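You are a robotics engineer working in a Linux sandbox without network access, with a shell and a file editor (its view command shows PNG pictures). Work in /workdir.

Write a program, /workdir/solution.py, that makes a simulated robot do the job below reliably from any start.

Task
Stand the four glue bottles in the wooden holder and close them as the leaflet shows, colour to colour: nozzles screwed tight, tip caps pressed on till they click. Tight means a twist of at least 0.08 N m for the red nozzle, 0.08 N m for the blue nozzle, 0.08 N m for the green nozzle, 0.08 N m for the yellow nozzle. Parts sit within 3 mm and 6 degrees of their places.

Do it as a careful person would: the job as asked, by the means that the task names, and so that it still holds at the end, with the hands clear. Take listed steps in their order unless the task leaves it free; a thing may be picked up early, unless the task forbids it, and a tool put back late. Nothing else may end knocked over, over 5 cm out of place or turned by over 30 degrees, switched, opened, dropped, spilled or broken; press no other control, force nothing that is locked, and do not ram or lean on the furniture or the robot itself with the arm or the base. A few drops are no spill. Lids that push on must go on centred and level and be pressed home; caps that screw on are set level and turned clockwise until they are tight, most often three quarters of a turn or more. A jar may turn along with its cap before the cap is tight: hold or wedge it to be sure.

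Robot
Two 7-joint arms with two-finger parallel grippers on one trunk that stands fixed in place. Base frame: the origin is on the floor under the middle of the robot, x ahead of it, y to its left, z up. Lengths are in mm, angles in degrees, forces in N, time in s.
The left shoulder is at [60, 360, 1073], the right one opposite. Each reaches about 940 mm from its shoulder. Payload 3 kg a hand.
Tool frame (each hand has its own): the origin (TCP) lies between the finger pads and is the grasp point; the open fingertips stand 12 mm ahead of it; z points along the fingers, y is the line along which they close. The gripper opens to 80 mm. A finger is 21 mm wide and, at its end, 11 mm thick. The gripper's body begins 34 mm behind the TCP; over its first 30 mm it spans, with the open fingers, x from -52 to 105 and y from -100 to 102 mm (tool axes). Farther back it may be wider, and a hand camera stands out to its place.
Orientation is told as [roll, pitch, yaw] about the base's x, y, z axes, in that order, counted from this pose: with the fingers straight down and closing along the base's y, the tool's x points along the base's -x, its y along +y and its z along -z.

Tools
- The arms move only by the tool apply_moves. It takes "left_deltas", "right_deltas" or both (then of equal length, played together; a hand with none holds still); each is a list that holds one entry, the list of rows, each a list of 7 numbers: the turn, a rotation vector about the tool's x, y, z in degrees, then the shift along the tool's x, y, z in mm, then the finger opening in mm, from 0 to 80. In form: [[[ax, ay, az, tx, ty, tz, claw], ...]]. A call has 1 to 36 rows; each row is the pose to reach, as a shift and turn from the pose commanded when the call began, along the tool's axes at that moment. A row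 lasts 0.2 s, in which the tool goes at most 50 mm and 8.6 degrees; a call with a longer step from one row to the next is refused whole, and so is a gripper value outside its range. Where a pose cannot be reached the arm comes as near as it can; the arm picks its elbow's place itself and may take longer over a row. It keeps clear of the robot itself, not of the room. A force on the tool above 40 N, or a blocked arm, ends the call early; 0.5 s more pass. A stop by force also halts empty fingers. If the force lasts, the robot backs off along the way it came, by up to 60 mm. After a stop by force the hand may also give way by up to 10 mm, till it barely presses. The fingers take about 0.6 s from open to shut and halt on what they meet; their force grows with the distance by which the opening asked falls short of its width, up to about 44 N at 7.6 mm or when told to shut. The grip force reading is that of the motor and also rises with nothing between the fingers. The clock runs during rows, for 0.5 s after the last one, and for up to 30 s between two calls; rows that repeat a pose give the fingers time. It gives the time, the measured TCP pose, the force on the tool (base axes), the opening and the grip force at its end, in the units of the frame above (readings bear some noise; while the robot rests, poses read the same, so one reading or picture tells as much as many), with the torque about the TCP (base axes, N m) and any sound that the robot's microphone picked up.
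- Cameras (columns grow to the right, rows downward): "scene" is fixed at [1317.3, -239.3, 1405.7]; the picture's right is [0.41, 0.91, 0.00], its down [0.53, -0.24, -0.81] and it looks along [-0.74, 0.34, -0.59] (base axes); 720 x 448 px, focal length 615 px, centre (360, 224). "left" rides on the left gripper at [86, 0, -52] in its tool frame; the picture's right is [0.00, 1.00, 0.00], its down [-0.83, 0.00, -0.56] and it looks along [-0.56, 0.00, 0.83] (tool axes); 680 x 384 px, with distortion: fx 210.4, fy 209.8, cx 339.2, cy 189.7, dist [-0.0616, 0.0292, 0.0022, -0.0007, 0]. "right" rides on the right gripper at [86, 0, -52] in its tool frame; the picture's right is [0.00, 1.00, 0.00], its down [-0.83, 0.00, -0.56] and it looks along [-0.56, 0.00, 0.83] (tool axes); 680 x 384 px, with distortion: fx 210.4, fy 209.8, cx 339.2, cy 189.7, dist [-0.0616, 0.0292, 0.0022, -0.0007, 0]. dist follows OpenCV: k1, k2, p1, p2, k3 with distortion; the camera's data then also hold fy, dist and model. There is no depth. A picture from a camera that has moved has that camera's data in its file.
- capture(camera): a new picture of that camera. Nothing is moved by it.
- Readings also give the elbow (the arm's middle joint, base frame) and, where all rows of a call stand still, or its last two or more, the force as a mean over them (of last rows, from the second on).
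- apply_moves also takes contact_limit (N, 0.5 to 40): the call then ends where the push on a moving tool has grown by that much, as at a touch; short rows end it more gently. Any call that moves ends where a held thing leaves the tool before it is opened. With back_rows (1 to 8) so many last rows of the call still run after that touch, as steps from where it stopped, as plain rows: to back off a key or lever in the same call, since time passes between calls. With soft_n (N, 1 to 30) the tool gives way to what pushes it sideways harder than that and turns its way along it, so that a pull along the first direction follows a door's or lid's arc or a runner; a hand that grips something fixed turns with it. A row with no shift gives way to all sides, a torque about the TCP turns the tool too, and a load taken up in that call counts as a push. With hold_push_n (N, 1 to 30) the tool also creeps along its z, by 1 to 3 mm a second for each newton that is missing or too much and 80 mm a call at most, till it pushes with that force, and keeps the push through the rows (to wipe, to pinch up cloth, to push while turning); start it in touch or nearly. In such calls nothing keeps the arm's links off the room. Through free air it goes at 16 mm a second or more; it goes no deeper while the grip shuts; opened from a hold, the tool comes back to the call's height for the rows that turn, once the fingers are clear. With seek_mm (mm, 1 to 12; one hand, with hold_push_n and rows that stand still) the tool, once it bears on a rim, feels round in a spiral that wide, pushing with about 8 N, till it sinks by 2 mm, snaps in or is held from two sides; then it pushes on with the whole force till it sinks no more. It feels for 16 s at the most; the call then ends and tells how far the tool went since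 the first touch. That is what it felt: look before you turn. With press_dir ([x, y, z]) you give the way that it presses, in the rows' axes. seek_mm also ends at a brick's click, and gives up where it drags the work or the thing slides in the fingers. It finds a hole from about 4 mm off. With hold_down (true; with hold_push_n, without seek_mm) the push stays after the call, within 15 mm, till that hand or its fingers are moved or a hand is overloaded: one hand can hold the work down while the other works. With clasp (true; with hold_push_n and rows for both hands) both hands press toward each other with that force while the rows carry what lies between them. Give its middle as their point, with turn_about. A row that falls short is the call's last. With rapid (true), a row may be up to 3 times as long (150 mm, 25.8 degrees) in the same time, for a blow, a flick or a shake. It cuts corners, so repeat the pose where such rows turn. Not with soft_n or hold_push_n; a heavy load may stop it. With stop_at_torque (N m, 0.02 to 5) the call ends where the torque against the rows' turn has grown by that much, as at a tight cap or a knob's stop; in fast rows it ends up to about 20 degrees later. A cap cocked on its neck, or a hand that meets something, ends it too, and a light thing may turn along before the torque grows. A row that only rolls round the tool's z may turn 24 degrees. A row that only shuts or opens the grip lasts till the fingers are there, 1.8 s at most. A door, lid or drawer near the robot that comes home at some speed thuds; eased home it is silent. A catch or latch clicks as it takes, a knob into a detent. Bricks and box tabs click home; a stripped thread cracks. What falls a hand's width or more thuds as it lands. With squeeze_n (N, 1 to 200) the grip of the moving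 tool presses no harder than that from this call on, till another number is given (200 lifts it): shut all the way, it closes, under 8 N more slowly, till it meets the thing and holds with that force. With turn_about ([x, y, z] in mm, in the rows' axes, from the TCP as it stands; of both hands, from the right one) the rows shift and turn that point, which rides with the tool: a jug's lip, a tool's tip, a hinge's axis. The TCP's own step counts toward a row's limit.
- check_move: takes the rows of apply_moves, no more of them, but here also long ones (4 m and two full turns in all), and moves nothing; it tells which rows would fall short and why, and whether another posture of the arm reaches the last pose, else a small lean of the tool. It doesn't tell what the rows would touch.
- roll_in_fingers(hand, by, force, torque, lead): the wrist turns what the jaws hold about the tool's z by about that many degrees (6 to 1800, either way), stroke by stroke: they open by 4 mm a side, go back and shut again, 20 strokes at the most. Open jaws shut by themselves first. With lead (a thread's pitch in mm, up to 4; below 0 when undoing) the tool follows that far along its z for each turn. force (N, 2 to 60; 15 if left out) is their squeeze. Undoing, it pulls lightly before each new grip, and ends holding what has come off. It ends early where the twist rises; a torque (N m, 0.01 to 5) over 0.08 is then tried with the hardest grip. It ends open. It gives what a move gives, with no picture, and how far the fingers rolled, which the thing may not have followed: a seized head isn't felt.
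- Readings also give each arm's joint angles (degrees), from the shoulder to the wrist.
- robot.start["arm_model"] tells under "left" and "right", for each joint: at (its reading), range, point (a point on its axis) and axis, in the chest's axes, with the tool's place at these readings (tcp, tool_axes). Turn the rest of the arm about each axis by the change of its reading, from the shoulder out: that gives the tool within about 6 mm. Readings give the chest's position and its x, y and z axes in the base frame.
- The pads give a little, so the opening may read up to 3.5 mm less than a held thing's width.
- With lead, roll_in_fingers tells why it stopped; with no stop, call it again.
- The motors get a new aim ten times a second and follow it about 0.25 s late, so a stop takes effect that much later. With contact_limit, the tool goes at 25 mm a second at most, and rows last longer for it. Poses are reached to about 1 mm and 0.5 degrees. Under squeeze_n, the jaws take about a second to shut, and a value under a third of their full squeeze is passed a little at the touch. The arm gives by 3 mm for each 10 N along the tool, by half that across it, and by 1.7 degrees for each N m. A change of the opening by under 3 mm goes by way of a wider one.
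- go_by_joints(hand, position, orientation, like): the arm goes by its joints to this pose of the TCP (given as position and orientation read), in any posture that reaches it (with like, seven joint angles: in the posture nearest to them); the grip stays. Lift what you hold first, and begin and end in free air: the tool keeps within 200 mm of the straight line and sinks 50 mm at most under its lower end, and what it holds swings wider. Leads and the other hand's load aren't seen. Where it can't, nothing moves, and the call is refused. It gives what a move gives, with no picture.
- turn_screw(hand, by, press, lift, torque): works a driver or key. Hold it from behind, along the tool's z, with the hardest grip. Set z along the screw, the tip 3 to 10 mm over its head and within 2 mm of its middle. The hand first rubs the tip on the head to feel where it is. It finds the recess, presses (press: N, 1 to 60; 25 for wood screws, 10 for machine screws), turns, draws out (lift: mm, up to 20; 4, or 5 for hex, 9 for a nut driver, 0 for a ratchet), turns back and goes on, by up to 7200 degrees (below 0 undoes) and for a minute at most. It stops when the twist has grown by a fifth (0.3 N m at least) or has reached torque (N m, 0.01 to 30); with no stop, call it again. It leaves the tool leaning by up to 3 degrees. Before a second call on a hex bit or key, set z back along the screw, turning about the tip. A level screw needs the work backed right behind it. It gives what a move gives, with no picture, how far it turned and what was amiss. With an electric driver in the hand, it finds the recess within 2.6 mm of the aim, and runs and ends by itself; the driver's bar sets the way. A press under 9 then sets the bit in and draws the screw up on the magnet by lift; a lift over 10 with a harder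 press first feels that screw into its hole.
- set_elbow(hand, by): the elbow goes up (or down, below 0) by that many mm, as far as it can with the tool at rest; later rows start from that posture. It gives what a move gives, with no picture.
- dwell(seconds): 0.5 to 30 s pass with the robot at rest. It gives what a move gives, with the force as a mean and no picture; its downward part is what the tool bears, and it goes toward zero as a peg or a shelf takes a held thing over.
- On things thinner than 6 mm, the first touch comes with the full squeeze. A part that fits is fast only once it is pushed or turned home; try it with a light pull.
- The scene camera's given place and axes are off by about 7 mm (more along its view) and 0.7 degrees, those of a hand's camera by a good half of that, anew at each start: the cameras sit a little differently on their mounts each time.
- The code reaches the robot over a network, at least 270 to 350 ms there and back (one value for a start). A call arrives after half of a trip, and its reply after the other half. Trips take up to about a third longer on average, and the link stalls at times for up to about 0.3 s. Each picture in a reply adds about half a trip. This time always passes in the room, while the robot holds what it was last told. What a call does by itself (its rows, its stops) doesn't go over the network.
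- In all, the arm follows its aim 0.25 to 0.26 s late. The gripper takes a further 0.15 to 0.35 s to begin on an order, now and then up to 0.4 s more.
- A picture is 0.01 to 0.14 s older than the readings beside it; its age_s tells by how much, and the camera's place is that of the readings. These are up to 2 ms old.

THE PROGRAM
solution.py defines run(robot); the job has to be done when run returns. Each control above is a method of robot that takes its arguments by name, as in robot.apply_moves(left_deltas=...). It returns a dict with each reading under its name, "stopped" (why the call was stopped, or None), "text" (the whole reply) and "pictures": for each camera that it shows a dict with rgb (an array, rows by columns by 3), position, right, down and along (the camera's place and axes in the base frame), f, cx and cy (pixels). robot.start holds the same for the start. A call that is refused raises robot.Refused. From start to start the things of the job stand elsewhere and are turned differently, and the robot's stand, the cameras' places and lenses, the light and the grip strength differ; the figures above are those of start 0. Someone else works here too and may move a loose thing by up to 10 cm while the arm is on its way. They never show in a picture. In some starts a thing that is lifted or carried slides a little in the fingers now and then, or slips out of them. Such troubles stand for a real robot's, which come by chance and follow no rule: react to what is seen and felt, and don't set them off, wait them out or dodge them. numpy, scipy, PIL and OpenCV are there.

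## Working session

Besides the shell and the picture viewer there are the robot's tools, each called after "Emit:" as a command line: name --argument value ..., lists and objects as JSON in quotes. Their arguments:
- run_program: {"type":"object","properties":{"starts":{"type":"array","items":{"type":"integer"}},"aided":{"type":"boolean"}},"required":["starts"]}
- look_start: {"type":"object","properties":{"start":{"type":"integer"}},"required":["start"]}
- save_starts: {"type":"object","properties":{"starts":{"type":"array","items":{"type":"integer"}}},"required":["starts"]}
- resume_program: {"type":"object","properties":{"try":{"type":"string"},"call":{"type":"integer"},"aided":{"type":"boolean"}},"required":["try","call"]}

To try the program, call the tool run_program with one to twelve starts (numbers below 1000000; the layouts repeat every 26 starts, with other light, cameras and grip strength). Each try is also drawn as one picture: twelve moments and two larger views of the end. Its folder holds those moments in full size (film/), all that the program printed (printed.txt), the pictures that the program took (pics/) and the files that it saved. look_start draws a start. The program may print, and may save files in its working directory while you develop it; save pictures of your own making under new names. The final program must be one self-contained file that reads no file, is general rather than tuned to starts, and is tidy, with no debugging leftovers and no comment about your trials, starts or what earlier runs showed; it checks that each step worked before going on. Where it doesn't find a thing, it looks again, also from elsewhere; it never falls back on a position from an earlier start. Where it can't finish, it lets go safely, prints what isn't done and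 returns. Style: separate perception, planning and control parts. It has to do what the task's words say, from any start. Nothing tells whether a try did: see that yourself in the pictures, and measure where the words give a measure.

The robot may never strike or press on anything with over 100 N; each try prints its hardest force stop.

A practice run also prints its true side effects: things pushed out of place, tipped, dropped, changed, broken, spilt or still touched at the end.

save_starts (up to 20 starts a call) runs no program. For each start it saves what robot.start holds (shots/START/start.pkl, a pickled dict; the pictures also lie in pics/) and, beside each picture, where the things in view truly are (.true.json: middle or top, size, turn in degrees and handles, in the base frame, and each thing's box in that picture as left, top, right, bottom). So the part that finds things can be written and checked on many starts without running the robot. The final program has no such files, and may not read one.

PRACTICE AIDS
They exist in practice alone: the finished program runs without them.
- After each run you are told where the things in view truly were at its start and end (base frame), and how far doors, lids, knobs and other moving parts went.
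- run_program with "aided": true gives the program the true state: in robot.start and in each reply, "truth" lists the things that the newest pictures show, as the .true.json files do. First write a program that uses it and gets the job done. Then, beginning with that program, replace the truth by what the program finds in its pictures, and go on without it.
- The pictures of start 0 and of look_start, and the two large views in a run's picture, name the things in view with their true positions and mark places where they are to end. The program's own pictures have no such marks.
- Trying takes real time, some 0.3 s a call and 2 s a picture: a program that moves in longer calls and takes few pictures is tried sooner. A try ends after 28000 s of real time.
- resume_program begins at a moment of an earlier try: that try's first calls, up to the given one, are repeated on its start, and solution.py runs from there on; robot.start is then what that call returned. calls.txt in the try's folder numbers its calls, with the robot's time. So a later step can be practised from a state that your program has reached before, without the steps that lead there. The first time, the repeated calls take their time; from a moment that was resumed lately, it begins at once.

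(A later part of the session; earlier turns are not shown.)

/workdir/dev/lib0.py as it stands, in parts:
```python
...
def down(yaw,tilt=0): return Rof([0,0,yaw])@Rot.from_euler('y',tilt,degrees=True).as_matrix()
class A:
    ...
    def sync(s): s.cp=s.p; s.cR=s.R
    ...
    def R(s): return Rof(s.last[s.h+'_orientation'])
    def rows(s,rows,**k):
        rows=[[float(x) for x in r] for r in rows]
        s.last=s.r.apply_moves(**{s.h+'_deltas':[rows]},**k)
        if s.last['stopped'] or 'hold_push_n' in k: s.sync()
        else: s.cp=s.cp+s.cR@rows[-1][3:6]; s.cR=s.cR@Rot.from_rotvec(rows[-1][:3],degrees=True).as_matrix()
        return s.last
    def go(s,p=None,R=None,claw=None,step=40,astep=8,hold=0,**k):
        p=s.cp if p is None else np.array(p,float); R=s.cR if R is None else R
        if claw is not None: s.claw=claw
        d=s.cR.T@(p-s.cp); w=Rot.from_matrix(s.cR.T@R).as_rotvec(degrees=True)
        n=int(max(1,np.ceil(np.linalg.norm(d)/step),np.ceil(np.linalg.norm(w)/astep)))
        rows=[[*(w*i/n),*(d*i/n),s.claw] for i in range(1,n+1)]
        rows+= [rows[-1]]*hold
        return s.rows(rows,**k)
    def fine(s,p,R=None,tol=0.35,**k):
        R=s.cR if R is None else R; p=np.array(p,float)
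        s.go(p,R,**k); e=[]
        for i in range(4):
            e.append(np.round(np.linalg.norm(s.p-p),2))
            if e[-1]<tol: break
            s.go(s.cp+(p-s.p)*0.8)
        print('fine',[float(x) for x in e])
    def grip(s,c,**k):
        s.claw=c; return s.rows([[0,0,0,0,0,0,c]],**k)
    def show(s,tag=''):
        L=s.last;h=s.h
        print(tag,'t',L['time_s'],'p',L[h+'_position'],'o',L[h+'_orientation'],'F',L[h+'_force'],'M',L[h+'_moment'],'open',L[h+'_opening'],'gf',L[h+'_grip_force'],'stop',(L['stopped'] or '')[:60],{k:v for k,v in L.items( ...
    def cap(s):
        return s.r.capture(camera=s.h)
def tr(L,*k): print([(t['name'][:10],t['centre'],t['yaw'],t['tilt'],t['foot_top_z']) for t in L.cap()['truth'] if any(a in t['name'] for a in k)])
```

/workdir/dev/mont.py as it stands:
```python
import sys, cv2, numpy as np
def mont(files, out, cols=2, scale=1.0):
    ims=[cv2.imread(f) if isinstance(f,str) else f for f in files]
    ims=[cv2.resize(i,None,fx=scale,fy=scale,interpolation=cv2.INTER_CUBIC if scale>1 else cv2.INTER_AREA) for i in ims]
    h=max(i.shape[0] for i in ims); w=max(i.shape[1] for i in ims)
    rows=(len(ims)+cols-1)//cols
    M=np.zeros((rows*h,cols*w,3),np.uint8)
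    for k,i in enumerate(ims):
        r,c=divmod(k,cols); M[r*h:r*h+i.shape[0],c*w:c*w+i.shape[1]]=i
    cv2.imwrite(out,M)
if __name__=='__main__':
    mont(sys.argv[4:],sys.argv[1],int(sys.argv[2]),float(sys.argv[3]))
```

```bash
cd /workdir; cut -c1-230 $(ls -d runs/* | tail -1)/printed.txt | sed 's/\.0\b//g'
```

```text
fine [1.51, 0.67, 0.63, 0.51]
fine [0.94, 0.59, 0.5, 1.05]
in t 28 p [632.2, 59.3, 826.7] o [0, -0.1, -90.1] F [-0.3, -0.6, 0] M [0.02, 0.01, 0.01] open 29.5 gf 21.6 stop stopped in row 9 (left hand): the force on the tool changed  {}
fine [1.94, 0.37, 0.66, 0.73]
grip t 43.8 p [675.9, -95, 753.1] o [0.2, 0.1, 0.1] F [0.7, 0, 0] M [0.02, 0.03, 0] open 28.1 gf 22.6 stop  {}
[('yellow noz', [676, -95, 757], -77, 0, [740, 774])]
fine [2.99, 0.85, 1.65, 0.82]
[('yellow noz', [633, 60, 875], -77, 0, [858, 892])]
on t 58.2 p [633.6, 60, 856.8] o [0.2, 0.2, 0.1] F [0, -0.1, 0.5] M [-0.01, -0.01, -0.02] open 28.1 gf 22.4 stop stopped in row 16 (left hand): the force on the tool changed {}
[('yellow noz', [634, 60, 861], -77, 0, [844, 878])]
roll t 125.3 p [632.9, 61.3, 856.5] o [-0.3, -0.1, 179.5] F [0.2, 0.6, 0.2] M [-0.01, 0.01, 0.01] open 43 gf 0 stop  {'fingers rolled': 1080, 'strokes': 7}
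[('yellow noz', [633, 61, 860], -78, 0, [843, 877])]
fine [70.61, 71.01, 71, 71.77]
grip t 143.8 p [588.3, -24.5, 756.4] o [0, -0.1, 76.7] F [0, 0.5, 0.4] M [-0.01, -0.01, 0.01] open 0 gf 33.9 stop  {}
fine [128.52, 116.99, 111.63, 102.59]
[('yellow noz', [593, 207, 757], 23, 0, [740, 774]), ('yellow tip', [535, -73, 752], -58, 0, [740, 765])]
Traceback (most recent call last):
  File "solution.py", line 65, in run
    r=L.go(P+[0,0,866],step=2,contact_limit=4); L.show('on'); tr(L,'yellow n','yellow t')
  File "solution.py", line 26, in go
    return s.rows(rows,**k)
           ~~~~~~^^^^^^^^^^
  File "solution.py", line 15, in rows
    s.last=s.r.apply_moves(**{s.h+'_deltas':[rows]},**k)
           ~~~~~~~~~~~~~~~^^^^^^^^^^^^^^^^^^^^^^^^^^^^^^
Refused: the rows must be a list of 1 to 36 entries
```

```bash
cd /workdir; cat dev/lib0.py > solution.py; cat >> solution.py <<'E'
def run(robot):
    L=A(robot,'left'); Rr=A(robot,'right')
    Rr.go([450,-400,1100])
    np.set_printoptions(precision=1,suppress=True)
    def e(tag): print(tag,L.p-L.cp,np.round(Rot.from_matrix(L.R@L.cR.T).as_rotvec(degrees=True),1),end=' | ')
    P=np.array([640.,50,950])
    for k in range(3):
        L.go(P+[0,-150,30],down(0)); L.go(P); e('y+');
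        L.go(hold=3); e('hold'); L.last=robot.dwell(seconds=2); e('dwell'); print()
    for k in range(3):
        L.go(P+[0,0,20]); L.go(P,step=5); e('z-');
        for j in range(4): L.go(P-[0,0,3*j+3],step=3); e('z-3')
        print()
    for k in range(2):
        L.go(P+[0,0,20]); L.go(P,step=20,hold=2); e('z-fast'); print()
    for ax in range(3):
        for sg in (1,-1):
            d=np.zeros(3); d[ax]=0.4*sg
            for j in range(6): L.go(L.cp+d); print(L.p-L.cp,end='')
            print(ax,sg)
    for k in range(3):
        L.go(P+[0,0,40]); L.go(P,step=5,contact_limit=5); e('cl');
    print()
    r=robot.go_by_joints(hand='left',position=[600,100,1000],orientation=[0,0,-150]); L.last=r; L.show(); print(r['left_joint angles'])
    L.sync(); L.go(hold=2); L.show()
E
```

```text
(no output)
```

Emit:
run_program --starts '[0]'

```text
start 0: the program ran to its end; ended at 113 s after 79 calls; force stops 0; side effects: none; picture: runs/009_start0/film.png
truly, at the start (base frame, mm): red-labelled glue bottle middle [848.0, -36.0, 793.0], turned -161.0 degrees; blue-labelled glue bottle middle [694.0, 163.0, 793.0], turned -19.0 degrees; green-labelled glue bottle middle [818.0, 171.0, 793.0], turned -178.0 degrees; yellow-labelled glue bottle middle [544.0, 186.0, 793.0], turned -48.0 degrees; red nozzle middle [790.0, 268.0, 757.0], turned 127.0 degrees; red tip cap middle [607.0, -49.0, 752.0], turned 136.0 degrees; blue nozzle middle [507.0, -16.0, 757.0], turned 128.0 degrees; blue tip cap middle [877.0, 101.0, 752.0], turned 20.0 degrees; green nozzle middle [653.0, -45.0, 757.0], turned 170.0 degrees; green tip cap middle [473.0, 55.0, 752.0], turned -75.0 degrees; yellow nozzle middle [676.0, -94.0, 757.0], turned -76.0 degrees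; yellow tip cap middle [535.0, -73.0, 752.0], turned -58.0 degrees; glue bottle leaflet middle [752.0, 416.0, 873.0], turned -2.0 degrees
truly, at the end (base frame, mm): red-labelled glue bottle middle [848.0, -36.0, 793.0], turned -161.0 degrees; blue-labelled glue bottle middle [694.0, 163.0, 793.0], turned -19.0 degrees; green-labelled glue bottle middle [818.0, 171.0, 793.0], turned -178.0 degrees; yellow-labelled glue bottle middle [544.0, 186.0, 793.0], turned -48.0 degrees; red nozzle middle [790.0, 268.0, 757.0], turned 127.0 degrees; red tip cap middle [607.0, -49.0, 752.0], turned 136.0 degrees; blue nozzle middle [507.0, -16.0, 757.0], turned 128.0 degrees; blue tip cap middle [877.0, 101.0, 752.0], turned 20.0 degrees; green nozzle middle [653.0, -45.0, 757.0], turned 170.0 degrees; green tip cap middle [473.0, 55.0, 752.0], turned -75.0 degrees; yellow nozzle middle [676.0, -94.0, 757.0], turned -76.0 degrees; yellow tip cap middle [535.0, -73.0, 752.0], turned -58.0 degrees; glue bottle leaflet middle [752.0, 416.0, 873.0], turned -2.0 degrees; yellow pouch bundle middle [935.0, 80.0, 748.0], turned -4.0 degrees; pink pouch bundle middle [935.0, 215.0, 748.0], turned 2.0 degrees; white pouch bundle middle [935.0, -55.0, 748.0], turned 3.0 degrees
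y+ [1.1 1.3 0.8] [-0.2 -0.1 -0.1] | hold [1.3 0.9 0.6] [0. 0. 0.] | dwell [1.3 0.9 0.6] [0. 0. 0.] | 
y+ [-0.6  0.8 -2.3] [-0.1  0.   0. ] | hold [-0.5  0.7 -2.2] [0. 0. 0.] | dwell [-0.5  0.7 -2.2] [0. 0. 0.] | 
y+ [-0.3 -0.6 -0.2] [-0.2 -0.1 -0.1] | hold [ 0.2 -0.1 -0.6] [0. 0. 0.] | dwell [ 0.2  0.  -0.6] [0. 0. 0.] | 
z- [ 0.1 -0.2 -0.1] [0. 0. 0.] | z-3 [-0.6  0.3 -0.6] [0. 0. 0.] | z-3 [-0.5  0.  -0.1] [0. 0. 0.] | z-3 [ 0.1 -0.2 -0.2] [0. 0. 0.] | z-3 [ 0.  -0.3 -0.4] [0. 0. 0.] | 
z- [-0.2 -1.  -1.2] [0. 0. 0.] | z-3 [ 0.4  0.3 -0.3] [0. 0. 0.] | z-3 [-0.1  0.4 -0.5] [0. 0. 0.] | z-3 [0.3 0.2 0.1] [0. 0. 0.] | z-3 [0.2 0.3 0.7] [0. 0. 0.] | 
z- [0.  0.4 0.4] [0. 0. 0.] | z-3 [-0.1  0.6  0.3] [0. 0. 0.] | z-3 [-0.2 -0.5 -0.3] [0. 0. 0.] | z-3 [-0.1  0.3 -0.3] [0. 0. 0.] | z-3 [0.1 0.  0.2] [0. 0. 0.] | 
z-fast [-1.7  0.   1.2] [0. 0. 0.] | 
z-fast [ 0.9 -0.6  0.5] [0. 0. 0.] | 
[1.1 0.6 0.5][0.7 0.5 0.5][0.3 0.5 0.5][-0.1  0.5  0.5][0.3 0.1 0.5][-0.1  0.1  0.5]0 1
[0.3 0.1 0.5][-0.3  0.3 -0.4][0.  0.4 0.7][0.4 0.5 0.6][0.8 0.5 0.6][ 1.  -0.4  0.7]0 -1
[ 0.1 -0.5 -0.4][ 0.1 -1.  -0.4][-0.2  0.  -0.1][-0.2 -0.4 -0.4][-0.2 -0.8 -0.3][ 0.4 -0.2 -0.1]1 1
[ 0.4  0.1 -0.1][ 0.4  0.5 -0.1][-0.1 -0.1 -0.2][-0.1  0.4 -0.2][-0.6 -0.4 -0.2][-0.5  0.1 -0.2]1 -1
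[ 0.2 -0.2 -0.7][ 0.1 -0.2  0.1][ 0.1 -0.1 -0.6][0.2 0.  0.4][ 0.2  0.  -0.1][ 0.3 -0.5  0.5]2 1
[ 0.2  0.  -0.3][0.3 0.  0.2][ 0.3 -0.1 -0.3][ 0.4 -0.1  0.2][ 0.4 -0.2 -0.9][ 0.4 -0.2 -0.3]2 -1
cl [-0.4  0.4 -0.3] [0. 0. 0.] | cl [ 0.  -0.9  0.2] [0. 0. 0.] | cl [ 0.   0.5 -0.1] [0. 0. 0.] | 
 t 111.4 p [600.4, 99.7, 1000.0] o [0.1, 0.1, -150.1] F [0.3, 0.1, 0.2] M [0.0, 0.01, 0.01] open 80.1 gf 0.1 stop  {}
[-8.0, 15.7, 35.9, 112.5, -11.2, 55.1, -116.8]
 t 113.0 p [600.1, 99.7, 1000.2] o [0.1, 0.1, -150.0] F [-0.4, -0.7, -0.3] M [-0.03, 0.04, 0.0] open 80.1 gf 0.0 stop  {}
```

```bash
cd /workdir; head -12 $(ls -d runs/* | tail -1)/printed.txt | sed 's/  */ /g'
```

```text
y+ [1.1 1.3 0.8] [-0.2 -0.1 -0.1] | hold [1.3 0.9 0.6] [0. 0. 0.] | dwell [1.3 0.9 0.6] [0. 0. 0.] | 
y+ [-0.6 0.8 -2.3] [-0.1 0. 0. ] | hold [-0.5 0.7 -2.2] [0. 0. 0.] | dwell [-0.5 0.7 -2.2] [0. 0. 0.] | 
y+ [-0.3 -0.6 -0.2] [-0.2 -0.1 -0.1] | hold [ 0.2 -0.1 -0.6] [0. 0. 0.] | dwell [ 0.2 0. -0.6] [0. 0. 0.] | 
z- [ 0.1 -0.2 -0.1] [0. 0. 0.] | z-3 [-0.6 0.3 -0.6] [0. 0. 0.] | z-3 [-0.5 0. -0.1] [0. 0. 0.] | z-3 [ 0.1 -0.2 -0.2] [0. 0. 0.] | z-3 [ 0. -0.3 -0.4] [0. 0. 0.] | 
z- [-0.2 -1. -1.2] [0. 0. 0.] | z-3 [ 0.4 0.3 -0.3] [0. 0. 0.] | z-3 [-0.1 0.4 -0.5] [0. 0. 0.] | z-3 [0.3 0.2 0.1] [0. 0. 0.] | z-3 [0.2 0.3 0.7] [0. 0. 0.] | 
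z- [0. 0.4 0.4] [0. 0. 0.] | z-3 [-0.1 0.6 0.3] [0. 0. 0.] | z-3 [-0.2 -0.5 -0.3] [0. 0. 0.] | z-3 [-0.1 0.3 -0.3] [0. 0. 0.] | z-3 [0.1 0. 0.2] [0. 0. 0.] | 
z-fast [-1.7 0. 1.2] [0. 0. 0.] | 
z-fast [ 0.9 -0.6 0.5] [0. 0. 0.] | 
[1.1 0.6 0.5][0.7 0.5 0.5][0.3 0.5 0.5][-0.1 0.5 0.5][0.3 0.1 0.5][-0.1 0.1 0.5]0 1
[0.3 0.1 0.5][-0.3 0.3 -0.4][0. 0.4 0.7][0.4 0.5 0.6][0.8 0.5 0.6][ 1. -0.4 0.7]0 -1
[ 0.1 -0.5 -0.4][ 0.1 -1. -0.4][-0.2 0. -0.1][-0.2 -0.4 -0.4][-0.2 -0.8 -0.3][ 0.4 -0.2 -0.1]1 1
[ 0.4 0.1 -0.1][ 0.4 0.5 -0.1][-0.1 -0.1 -0.2][-0.1 0.4 -0.2][-0.6 -0.4 -0.2][-0.5 0.1 -0.2]1 -1
```

```bash
cd /workdir; sed -i 's/            s.go(s.cp+(p-s.p)\*0.8)/            s.go(p+[0,0,2]); s.go(p)/; s/def fine(s,p,R=None,tol=0.35/def fine(s,p,R=None,tol=0.6/' dev/lib0.py; cat dev/lib0.py > solution.py; cat >> solution.py <<'E'
def run(robot):
    L=A(robot,'left'); Rr=A(robot,'right')
    Rr.go([450,-400,1100])
    L.go([818,171,900],down(2,-8)); L.go([818,171,850],claw=50)
    L.fine([818,171,818],step=15)
    r=L.grip(0,squeeze_n=25); tr(L,'green-')
    L.go([750,150,940],step=25)
    P=np.array([696.6,59.85,0])
    L.go(P+[0,0,940],down(-88,-8)); L.go(P+[0,0,868],down(-90,-8)); L.fine(P+[0,0,862],step=20); tr(L,'green-')
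    r=L.go(P+[0,0,815],step=5,contact_limit=6); L.show('in')
    L.grip(45); L.go(L.p+[0,0,60])
    L.go([653,-45,900],down(70)); L.go([653,-45,790],claw=40); L.go([653,-45,758],step=10); L.fine([653,-45,753.5],step=10)
    r=L.grip(0,squeeze_n=25); L.show('grip'); tr(L,'green n')
    L.go([653,-45,900],step=25)
    L.go(P+[0,0,880]); L.fine(P+[0,0,872]); tr(L,'green n','green-')
    r=L.go(P+[0,0,858],step=1,contact_limit=3); L.show('on'); tr(L,'green n')
    L.last=robot.roll_in_fingers(hand='left',by=600,force=20,torque=0.12,lead=3); L.sync(); L.show('roll'); tr(L,'green n'); L.claw=45
    print(L.last['left_joint angles'])
    for k in range(8): L.rows([[0,0,-24,0,0,0,45]]) if L.last['left_joint angles'][6]<40 else None
    L.grip(0,squeeze_n=200)
    for i in range(26):
        r=L.rows([[0,0,8,0,0,8/120,0]]*1); m=robot.dwell(seconds=0.5); print(L.last['left_orientation'][2],r['left_moment'][2],m['left_moment'][2],m.get('left_mean force'),[t['yaw'] for t in L.cap()['truth'] if t['name'].startswith(('green n','green-'))] if r['left_moment'][2]>0.05 else '', r['stopped'] or '')
        if m['left_moment'][2]>0.25: break
    L.grip(45); L.sync(); L.go(L.p+[0,0,60]); L.last=robot.go_by_joints(hand='left',position=[600,60,950],orientation=[0,0,0]); L.sync()
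    L.go([473,55,920],down(0)); L.go([473,55,790],claw=35); L.go([473,55,760],step=10)
    L.fine([473,55,756],step=5)
    r=L.grip(0,squeeze_n=30); L.show('grip'); L.cap()
    L.go([473,55,920],step=25)
    L.go(P+[0,0,920]); L.go(P+[0,0,906]); L.fine(P+[0,0,902]); tr(L,'green n','green t')
    r=L.go(P+[0,0,866],step=2,contact_limit=4); L.show('on'); tr(L,'green n','green t')
    L.grip(0,squeeze_n=200)
    for i in range(12):
        r=L.rows([[0,0,0,0,0,1.5,0]]*3); L.show('press'); tr(L,'green t')
        if r['left_force'][2]>28: break
    L.rows([[0,0,0,0,0,-1.5*(i+1),0]]*3);L.show('back')
    for i in range(2):
        r=L.rows([[0,0,0,0,0,-1,0]]*3); L.show('pull'); tr(L,'green t','green-')
    L.grip(40); L.go(L.p+[0,0,30]); L.cap(); L.go(L.p+[0,0,30]); L.cap()
E
```

```text
(no output)
```

Emit:
run_program --starts '[0]' --aided true

```text
start 0: the program ran to its end; ended at 231 s after 155 calls; force stops 0; side effects: none; picture: runs/010_start0/film.png
truly, at the start (base frame, mm): red-labelled glue bottle middle [848.0, -36.0, 793.0], turned -161.0 degrees; blue-labelled glue bottle middle [694.0, 163.0, 793.0], turned -19.0 degrees; green-labelled glue bottle middle [818.0, 171.0, 793.0], turned -178.0 degrees; yellow-labelled glue bottle middle [544.0, 186.0, 793.0], turned -48.0 degrees; red nozzle middle [790.0, 268.0, 757.0], turned 127.0 degrees; red tip cap middle [607.0, -49.0, 752.0], turned 136.0 degrees; blue nozzle middle [507.0, -16.0, 757.0], turned 128.0 degrees; blue tip cap middle [877.0, 101.0, 752.0], turned 20.0 degrees; green nozzle middle [653.0, -45.0, 757.0], turned 170.0 degrees; green tip cap middle [473.0, 55.0, 752.0], turned -75.0 degrees; yellow nozzle middle [676.0, -94.0, 757.0], turned -76.0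 degrees; yellow tip cap middle [535.0, -73.0, 752.0], turned -58.0 degrees; glue bottle leaflet middle [752.0, 416.0, 873.0], turned -2.0 degrees
truly, at the end (base frame, mm): red-labelled glue bottle middle [848.0, -36.0, 793.0], turned -161.0 degrees; blue-labelled glue bottle middle [694.0, 163.0, 793.0], turned -19.0 degrees; green-labelled glue bottle middle [697.0, 60.0, 801.0], turned 90.0 degrees; yellow-labelled glue bottle middle [544.0, 186.0, 793.0], turned -48.0 degrees; red nozzle middle [790.0, 268.0, 757.0], turned 127.0 degrees; red tip cap middle [606.0, -49.0, 752.0], turned 135.0 degrees; blue nozzle middle [507.0, -16.0, 757.0], turned 128.0 degrees; blue tip cap middle [877.0, 101.0, 752.0], turned 20.0 degrees; green nozzle middle [697.0, 60.0, 861.0], turned 171.0 degrees; green tip cap middle [697.0, 60.0, 871.0], turned -55.0 degrees; yellow nozzle middle [676.0, -94.0, 757.0], turned -76.0 degrees; yellow tip cap middle [535.0, -73.0, 752.0], turned -58.0 degrees; yellow pouch bundle middle [935.0, 80.0, 748.0], turned -4.0 degrees; white pouch bundle middle [935.0, -55.0, 748.0], turned 3.0 degrees; pink pouch bundle middle [935.0, 215.0, 748.0], turned 2.0 degrees; glue bottle leaflet middle [752.0, 416.0, 873.0], turned -2.0 degrees
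o [-0.3, 0.1, -0.1] F [-0.8, 0.7, 9.2] M [0.05, 0.02, -0.02] open 16.3 gf 27.3 stop  {}
[('green tip ', [697.0, 60.0, 872.0], -49.0, 0, [860.0, 885.0])]
press t 203.0 p [697.1, 60.2, 874.7] o [-0.2, 0.1, 0.0] F [-1.1, 1.8, 8.3] M [0.05, 0.05, 0.01] open 16.3 gf 27.8 stop  {'heard': 'snap'}
[('green tip ', [698.0, 60.0, 871.0], -49.0, 0, [859.0, 884.0])]
press t 205.1 p [696.8, 60.1, 874.7] o [-0.2, 0.1, 0.0] F [-1.0, 1.8, 10.2] M [0.1, 0.02, -0.01] open 16.3 gf 27.5 stop  {}
[('green tip ', [697.0, 60.0, 871.0], -49.0, 0, [859.0, 884.0])]
press t 207.2 p [698.1, 59.9, 874.6] o [-0.3, 0.0, 0.0] F [-2.2, 1.4, 14.5] M [0.06, 0.05, 0.06] open 16.3 gf 27.3 stop  {}
[('green tip ', [699.0, 60.0, 871.0], -49.0, 1, [859.0, 884.0])]
press t 209.2 p [698.0, 59.9, 874.5] o [-0.4, -0.1, 0.0] F [-1.2, 0.4, 15.2] M [0.06, -0.03, 0.01] open 16.3 gf 27.6 stop  {}
[('green tip ', [699.0, 60.0, 871.0], -50.0, 1, [859.0, 884.0])]
press t 211.3 p [698.0, 60.1, 873.2] o [-0.4, -0.2, 0.0] F [-1.9, -0.4, 16.2] M [0.01, -0.01, 0.04] open 16.2 gf 27.4 stop  {}
[('green tip ', [698.0, 60.0, 871.0], -51.0, 1, [859.0, 884.0])]
press t 213.6 p [698.6, 60.0, 870.8] o [-0.4, -0.2, 0.0] F [-2.5, 1.9, 16.1] M [0.03, 0.03, 0.03] open 16.1 gf 27.2 stop  {}
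[('green tip ', [698.0, 60.0, 871.0], -55.0, 1, [859.0, 884.0])]
press t 215.6 p [698.2, 59.9, 870.7] o [-0.3, -0.3, 0.0] F [-1.9, 1.3, 19.5] M [0.0, 0.0, 0.0] open 15.8 gf 43.7 stop  {}
[('green tip ', [698.0, 60.0, 871.0], -55.0, 1, [859.0, 884.0])]
press t 217.7 p [698.4, 59.8, 870.6] o [-0.3, -0.2, 0.0] F [-3.1, 1.3, 20.8] M [0.04, 0.02, 0.03] open 15.8 gf 44.3 stop  {}
[('green tip ', [698.0, 60.0, 871.0], -55.0, 1, [859.0, 884.0])]
press t 219.8 p [698.7, 59.7, 870.7] o [-0.3, -0.2, 0.0] F [-4.3, 1.3, 25.1] M [0.07, 0.08, 0.04] open 15.8 gf 43.7 stop  {}
[('green tip ', [699.0, 60.0, 871.0], -55.0, 1, [859.0, 884.0])]
back t 221.8 p [696.2, 60.9, 873.2] o [-0.1, 0.0, 0.0] F [0.7, 0.7, -2.6] M [0.01, -0.08, 0.0] open 15.8 gf 43.8 stop  {}
pull t 223.3 p [696.4, 60.6, 874.8] o [-0.1, 0.0, 0.0] F [0.0, -0.1, -1.8] M [-0.01, -0.06, 0.01] open 15.8 gf 43.8 stop  {}
[('green-labe', [696.0, 61.0, 805.0], 90.0, 0, [752.0, 858.0]), ('green tip ', [696.0, 61.0, 875.0], -55.0, 0, [863.0, 888.0])]
pull t 225.3 p [696.6, 60.7, 876.2] o [-0.1, 0.0, 0.0] F [0.0, 0.3, -1.8] M [0.02, -0.02, 0.03] open 15.8 gf 43.8 stop  {}
[('green-labe', [696.0, 61.0, 807.0], 90.0, 0, [753.0, 860.0]), ('green tip ', [697.0, 61.0, 877.0], -55.0, 0, [864.0, 889.0])]
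```

```bash
cd /workdir; cut -c1-260 $(ls -d runs/* | tail -1)/printed.txt | sed 's/\.0\b//g' | head -n -14
```

```text
fine [1.62, 0.87, 1.07, 0.58]
[('green-labe', [818, 171, 793], -178, 0, [740, 846])]
fine [1.54, 0.39]
[('green-labe', [697, 60, 837], 90, 0, [784, 890])]
in t 31.1 p [696.4, 59, 825.3] o [-0.1, -7.9, -90] F [0.6, 1.2, -0.3] M [0.01, -0.04, -0.03] open 29.3 gf 22.2 stop stopped in row 10 (left hand): the force on the tool changed {}
fine [1.41, 0.36]
grip t 47.7 p [653.6, -44.7, 754.1] o [-0.1, 0.1, 70.1] F [0.3, -0.1, -1.2] M [0, 0.01, -0.04] open 28.2 gf 22.6 stop  {}
[('green nozz', [654, -45, 757], 170, 0, [740, 774])]
fine [3.03, 2.04, 1.98, 1.53]
[('green-labe', [696, 60, 801], 90, 0, [748, 854]), ('green nozz', [697, 61, 876], 170, 0, [859, 893])]
on t 65.5 p [696.2, 60.6, 863.7] o [-0.1, 0.1, 70.1] F [-0.2, 0.4, -0.2] M [-0.01, -0.03, -0.02] open 28.2 gf 22.4 stop stopped in row 13 (left hand): the force on the tool changed {}
[('green nozz', [696, 61, 867], 170, 0, [850, 884])]
roll t 98.9 p [695.3, 60.5, 859.1] o [-0.1, 0.1, -170.1] F [-0.1, 0.1, 0.4] M [-0.03, 0, 0.01] open 42.9 gf 0 stop  {'fingers rolled': 600, 'strokes': 4}
[('green nozz', [696, 60, 862], -69, 0, [845, 879])]
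[-0.4, 46.8, 32.1, 88.5, -29.1, 53.2, -128.9]
14.1 0 0.01 [0.21, -0.47, 0.01]  
5.9 0 -0.03 [0.18, -0.22, 0.25]  
-2.4 0.04 -0.03 [0.25, 0.16, -0.28]  
-10 0.02 0 [0.35, 0.66, 2.73]  
-18.2 0.01 0.01 [0.73, 0.16, 2.97]  
-26.2 0.01 -0.01 [0.72, 0.15, 2.96]  
-34.1 0 0 [0.4, 0.9, 2.19]  
-42.3 -0.01 -0.01 [0.59, 0.19, 0.05]  
-49.9 0 0.01 [0.14, 0.54, 0.02]  
-58 0.01 -0.04 [0.51, 1.21, 2.43]  
-66 -0.02 0 [0.6, 0.74, 2.43]  
-74 0.01 0.02 [0.58, 0.75, 2.44]  
-81.9 0.03 0.06 [1.66, 2.75, 2.78]  
-89.7 0.06 0.1 [0.61, 2.43, 3.13] [88, 179] 
-97.8 0.16 0.16 [1.26, 2.76, 3.32] [88, 171] 
-105.3 0.35 0.4 [3.26, 0.85, 2.21] [88, 168] 
fine [2.2, 1.85, 1.53, 0.46]
grip t 173.2 p [472.9, 55.5, 756.1] o [-0.2, 0.3, -0.1] F [0.7, -0.3, -0.1] M [0.01, 0, 0] open 15.5 gf 24.6 stop  {}
fine [1.55, 0.72, 0.76, 1.48]
[('green nozz', [697, 60, 861], 170, 0, [844, 878]), ('green tip ', [697, 60, 898], -49, 0, [886, 911])]
on t 193.7 p [696.8, 60.2, 875.8] o [-0.2, 0.3, -0.1] F [-0.3, 0.8, 0.4] M [-0.02, 0, 0.02] open 16.3 gf 28.3 stop stopped in row 15 (left hand): the force on the tool changed {}
[('green nozz', [697, 60, 861], 170, 0, [844, 878]), ('green tip ', [697, 60, 872], -49, 0, [860, 885])]
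press t 196.8 p [697.1, 60.1, 875.7] o [-0.3, 0.2, -0.1] F [-0.3, 0.5, 4] M [0.01, 0, 0.01] open 16.3 gf 27.7 stop  {}
[('green tip ', [697, 60, 872], -49, 0, [860, 885])]
press t 198.9 p [697.2, 60.1, 875.7] o [-0.3, 0.2, -0.1] F [-0.7, 0.3, 5.6] M [0.01, 0.01, 0.03] open 16.3 gf 28.3 stop  {}
[('green tip ', [698, 60, 872], -49, 0, [860, 885])]
press t 201 p [696.8, 59.9, 875.6] o [-0.3, 0.1, -0.1] F [-0.8, 0.7, 9.2] M [0.05, 0.02, -0.02] open 16.3 gf 27.3 stop  {}
[('green tip ', [697, 60, 872], -49, 0, [860, 885])]
press t 203 p [697.1, 60.2, 874.7] o [-0.2, 0.1, 0] F [-1.1, 1.8, 8.3] M [0.05, 0.05, 0.01] open 16.3 gf 27.8 stop  {'heard': 'snap'}
[('green tip ', [698, 60, 871], -49, 0, [859, 884])]
press t 205.1 p [696.8, 60.1, 874.7] o [-0.2, 0.1, 0] F [-1, 1.8, 10.2] M [0.1, 0.02, -0.01] open 16.3 gf 27.5 stop  {}
[('green tip ', [697, 60, 871], -49, 0, [859, 884])]
press t 207.2 p [698.1, 59.9, 874.6] o [-0.3, 0, 0] F [-2.2, 1.4, 14.5] M [0.06, 0.05, 0.06] open 16.3 gf 27.3 stop  {}
[('green tip ', [699, 60, 871], -49, 1, [859, 884])]
press t 209.2 p [698, 59.9, 874.5] o [-0.4, -0.1, 0] F [-1.2, 0.4, 15.2] M [0.06, -0.03, 0.01] open 16.3 gf 27.6 stop  {}
[('green tip ', [699, 60, 871], -50, 1, [859, 884])]
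press t 211.3 p [698, 60.1, 873.2] o [-0.4, -0.2, 0] F [-1.9, -0.4, 16.2] M [0.01, -0.01, 0.04] open 16.2 gf 27.4 stop  {}
```

```bash
cd /workdir
cat > dev/col.py <<'E'
import json,cv2,numpy as np
np.set_printoptions(precision=2,suppress=True,linewidth=200)
def balance(im):
    f=cv2.GaussianBlur(im,(0,0),1.0)[::3,::3].reshape(-1,3).astype(np.float32)+1
    f=f[(f.max(1)<245)&(f.mean(1)>np.percentile(f.mean(1),50))]
    c=np.log(f[:,[0,2]]/f[:,[1]]); m=np.zeros(2)
    for r in (0.25,0.15,0.1,0.06,0.06):
        w=np.exp(-((c-m)**2).sum(1)/(2*r*r)); m=(w@c)/w.sum()
    return np.exp([-m[0],0,-m[1]])
D={}
for s in range(26):
  for c in ['scene','left','right']:
    im=cv2.imread(f'shots/{s}/pics/000_{c}.png'); g=balance(im)
    hsv=cv2.cvtColor((im*g/255).astype(np.float32),cv2.COLOR_BGR2HSV)
    D.setdefault('gain',[]).append(g)
    for t in json.load(open(f'shots/{s}/pics/000_{c}.true.json'))['things']:
        if 'tip cap' in t['name'] or 'nozzle' in t['name']:
            l,tp,r,b=t['box']; q=hsv[max(tp,0):b,max(l,0):r].reshape(-1,3)
            if len(q)<60: continue
            q=q[np.argsort(-q[:,1]*q[:,2])[:len(q)//4]]
            D.setdefault(t['name'].split()[0],[]).append([(np.median((q[:,0]+60)%360)-60),np.median(q[:,1]),np.median(q[:,2])])
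for k,v in D.items(): print(k,len(v)); print(np.percentile(v,[0,3,10,50,90,97,100],axis=0).T)
E
python3 dev/col.py; python3 dev/mont.py /tmp/a.png 3 0.9 shots/{4,11,19,2,10,21}/pics/000_left.png shots/{4,11,19,2,10,21}/pics/000_right.png
```

```text
Traceback (most recent call last):
  File "/workdir/dev/col.py", line 18, in <module>
    l,tp,r,b=t['box']; q=hsv[max(tp,0):b,max(l,0):r].reshape(-1,3)
             ~^^^^^^^
KeyError: 'box'
```

View /tmp/a.png

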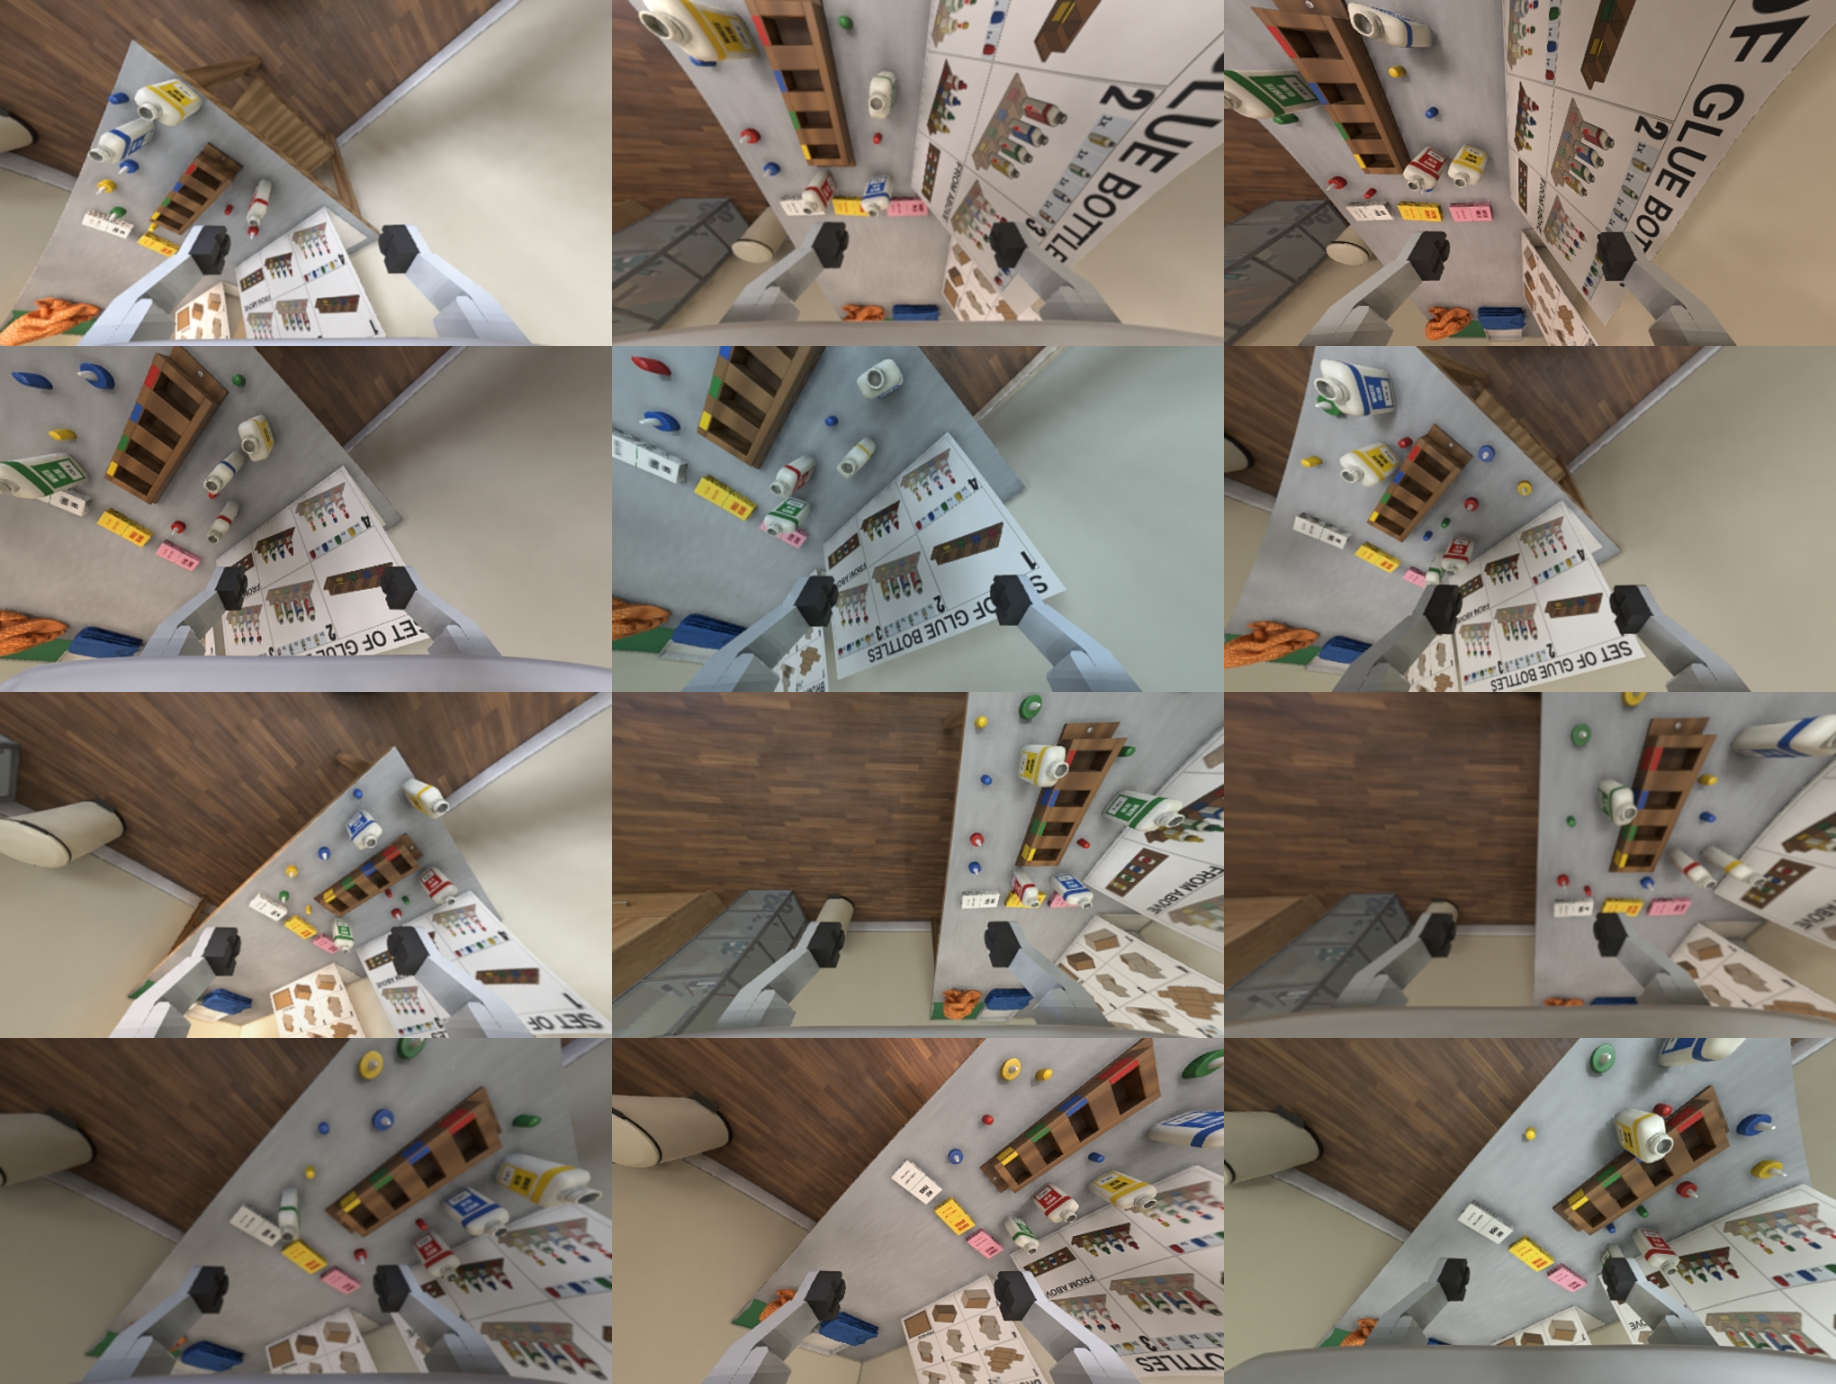

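```bash
cd /workdir; sed -i "s/if 'tip cap' in t\['name'\] or 'nozzle' in t\['name'\]:/if ('tip cap' in t['name'] or 'nozzle' in t['name']) and 'box' in t:/" dev/col.py; python3 dev/col.py
```

```text
gain 78
[[0.97 0.98 1.   1.04 1.09 1.11 1.13]
 [1.   1.   1.   1.   1.   1.   1.  ]
 [0.88 0.92 0.93 0.97 1.03 1.06 1.12]]
red 152
[[-3.86 -1.97 -0.7   1.15  2.43 28.55 50.01]
 [ 0.18  0.33  0.52  0.65  0.71  0.75  0.78]
 [ 0.27  0.38  0.43  0.56  0.66  0.72  0.79]]
blue 152
[[ 28.29 216.54 221.01 222.06 223.28 224.66 226.09]
 [  0.06   0.37   0.49   0.61   0.66   0.69   0.73]
 [  0.28   0.36   0.44   0.53   0.63   0.7    0.78]]
green 147
[[  9.1   32.16 118.86 126.96 133.39 143.54 221.86]
 [  0.11   0.27   0.34   0.42   0.46   0.51   0.6 ]
 [  0.22   0.28   0.34   0.44   0.52   0.6    0.66]]
yellow 151
[[ 24.53  31.43  46.19  47.93  49.7   50.77 138.05]
 [  0.07   0.38   0.56   0.68   0.75   0.77   0.79]
 [  0.37   0.44   0.57   0.74   0.89   0.95   0.99]]
```

```bash
cd /workdir; cat > dev/mount.py <<'E'
import pickle,numpy as np
from scipy.spatial.transform import Rotation as Rot
np.set_printoptions(precision=3,suppress=True,linewidth=200)
R0=np.diag([-1.,1,-1])
for h in ['left','right']:
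    o=[];k=[]
    for s in range(26):
        d=pickle.load(open(f'shots/{s}/start.pkl','rb')); P=d['pictures'][h]
        R=Rot.from_euler('xyz',d[h+'_orientation'],degrees=True).as_matrix()@R0
        C=R.T@np.array([P['right'],P['down'],P['along']]).T
        o.append(np.r_[R.T@(P['position']-np.array(d[h+'_position'])),np.degrees(np.arctan2(-C[0,2],C[2,2])),np.degrees(C[0,0]),np.degrees(C[2,0])])
        m=d['arm_model'][h]; k.append(np.array(m['tcp'])+d['chest position']-d[h+'_position'])
    print(h,np.mean(o,0),np.std(o,0)); print(np.array(o)[:5]); print(np.mean(k,0),np.std(k,0))
print(d['arm_model']['right']['range'],d['arm_model']['left']['range'])
E
python3 dev/mount.py; cat runs/010_start0/pics/*left.json | tr '}' '\n' | cut -c1-140 | sed -n 8,14p
```

```text
left [ 86.369   0.044 -52.038  34.211  -0.007  -0.005] [0.203 0.258 0.15  0.044 0.068 0.053]
[[ 86.5     0.    -52.     34.18    0.074   0.029]
 [ 86.2     0.3   -52.1    34.192  -0.011  -0.023]
 [ 86.2    -0.3   -52.2    34.154  -0.034  -0.052]
 [ 86.1    -0.1   -51.9    34.183   0.069  -0.029]
 [ 86.     -0.25  -52.2    34.125   0.031  -0.052]]
[ 0.027  0.015 -0.046] [0.148 0.161 0.165]
right [ 86.419   0.05  -52.488  34.213  -0.009  -0.009] [0.413 0.366 0.128 0.045 0.068 0.049]
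[[ 86.1     0.    -52.6    34.187   0.086  -0.011]
 [ 87.1    -0.1   -52.6    34.187  -0.029  -0.017]
 [ 86.7     0.4   -52.4    34.141   0.     -0.057]
 [ 86.9     0.5   -52.4    34.18    0.074  -0.017]
 [ 86.8     0.3   -52.4    34.167  -0.006  -0.04 ]]
[ 0.035  0.    -0.012] [0.159 0.149 0.122]
[[-164.0, 164.0], [-99.0, 99.0], [-164.0, 164.0], [6.0, 174.0], [-164.0, 164.0], [-33.0, 179.0], [-209.0, 119.0]] [[-164.0, 164.0], [-99.0, 99.0], [-164.0, 164.0], [6.0, 174.0], [-164.0, 164.0], [-33.0, 179.0], [-209.0, 119.0]]
{"position": [695.6, 146.1, 911.0], "right": [1.0, 0.006, 0.0046], "down": [0.0024, -0.8298, 0.558], "along": [0.0072, -0.558, -0.8299], "f"
{"position": [707.4, 145.1, 910.9], "right": [0.9907, -0.136, 0.0084], "down": [-0.1175, -0.8213, 0.5582], "along": [-0.069, -0.5539, -0.829
{"position": [719.2, 143.8, 910.8], "right": [0.9648, -0.2627, 0.0031], "down": [-0.2192, -0.7987, 0.5605], "along": [-0.1447, -0.5414, -0.8
{"position": [386.4, 55.6, 808.5], "right": [-0.0003, 1.0, -0.0041], "down": [0.83, 0.0026, 0.5578], "along": [0.5578, -0.0032, -0.83], "f":
{"position": [609.8, 60.4, 954.3], "right": [-0.0001, 1.0, -0.0041], "down": [0.8298, 0.0023, 0.558], "along": [0.558, -0.0034, -0.8298], "f
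{"position": [610.1, 60.4, 928.3], "right": [-0.0, 1.0, -0.004], "down": [0.8299, 0.0023, 0.5578], "along": [0.5578, -0.0034, -0.8299], "f":
{"position": [610.4, 60.4, 928.1], "right": [-0.0, 1.0, -0.0047], "down": [0.8293, 0.0027, 0.5587], "along": [0.5587, -0.0039, -0.8293], "f"
```

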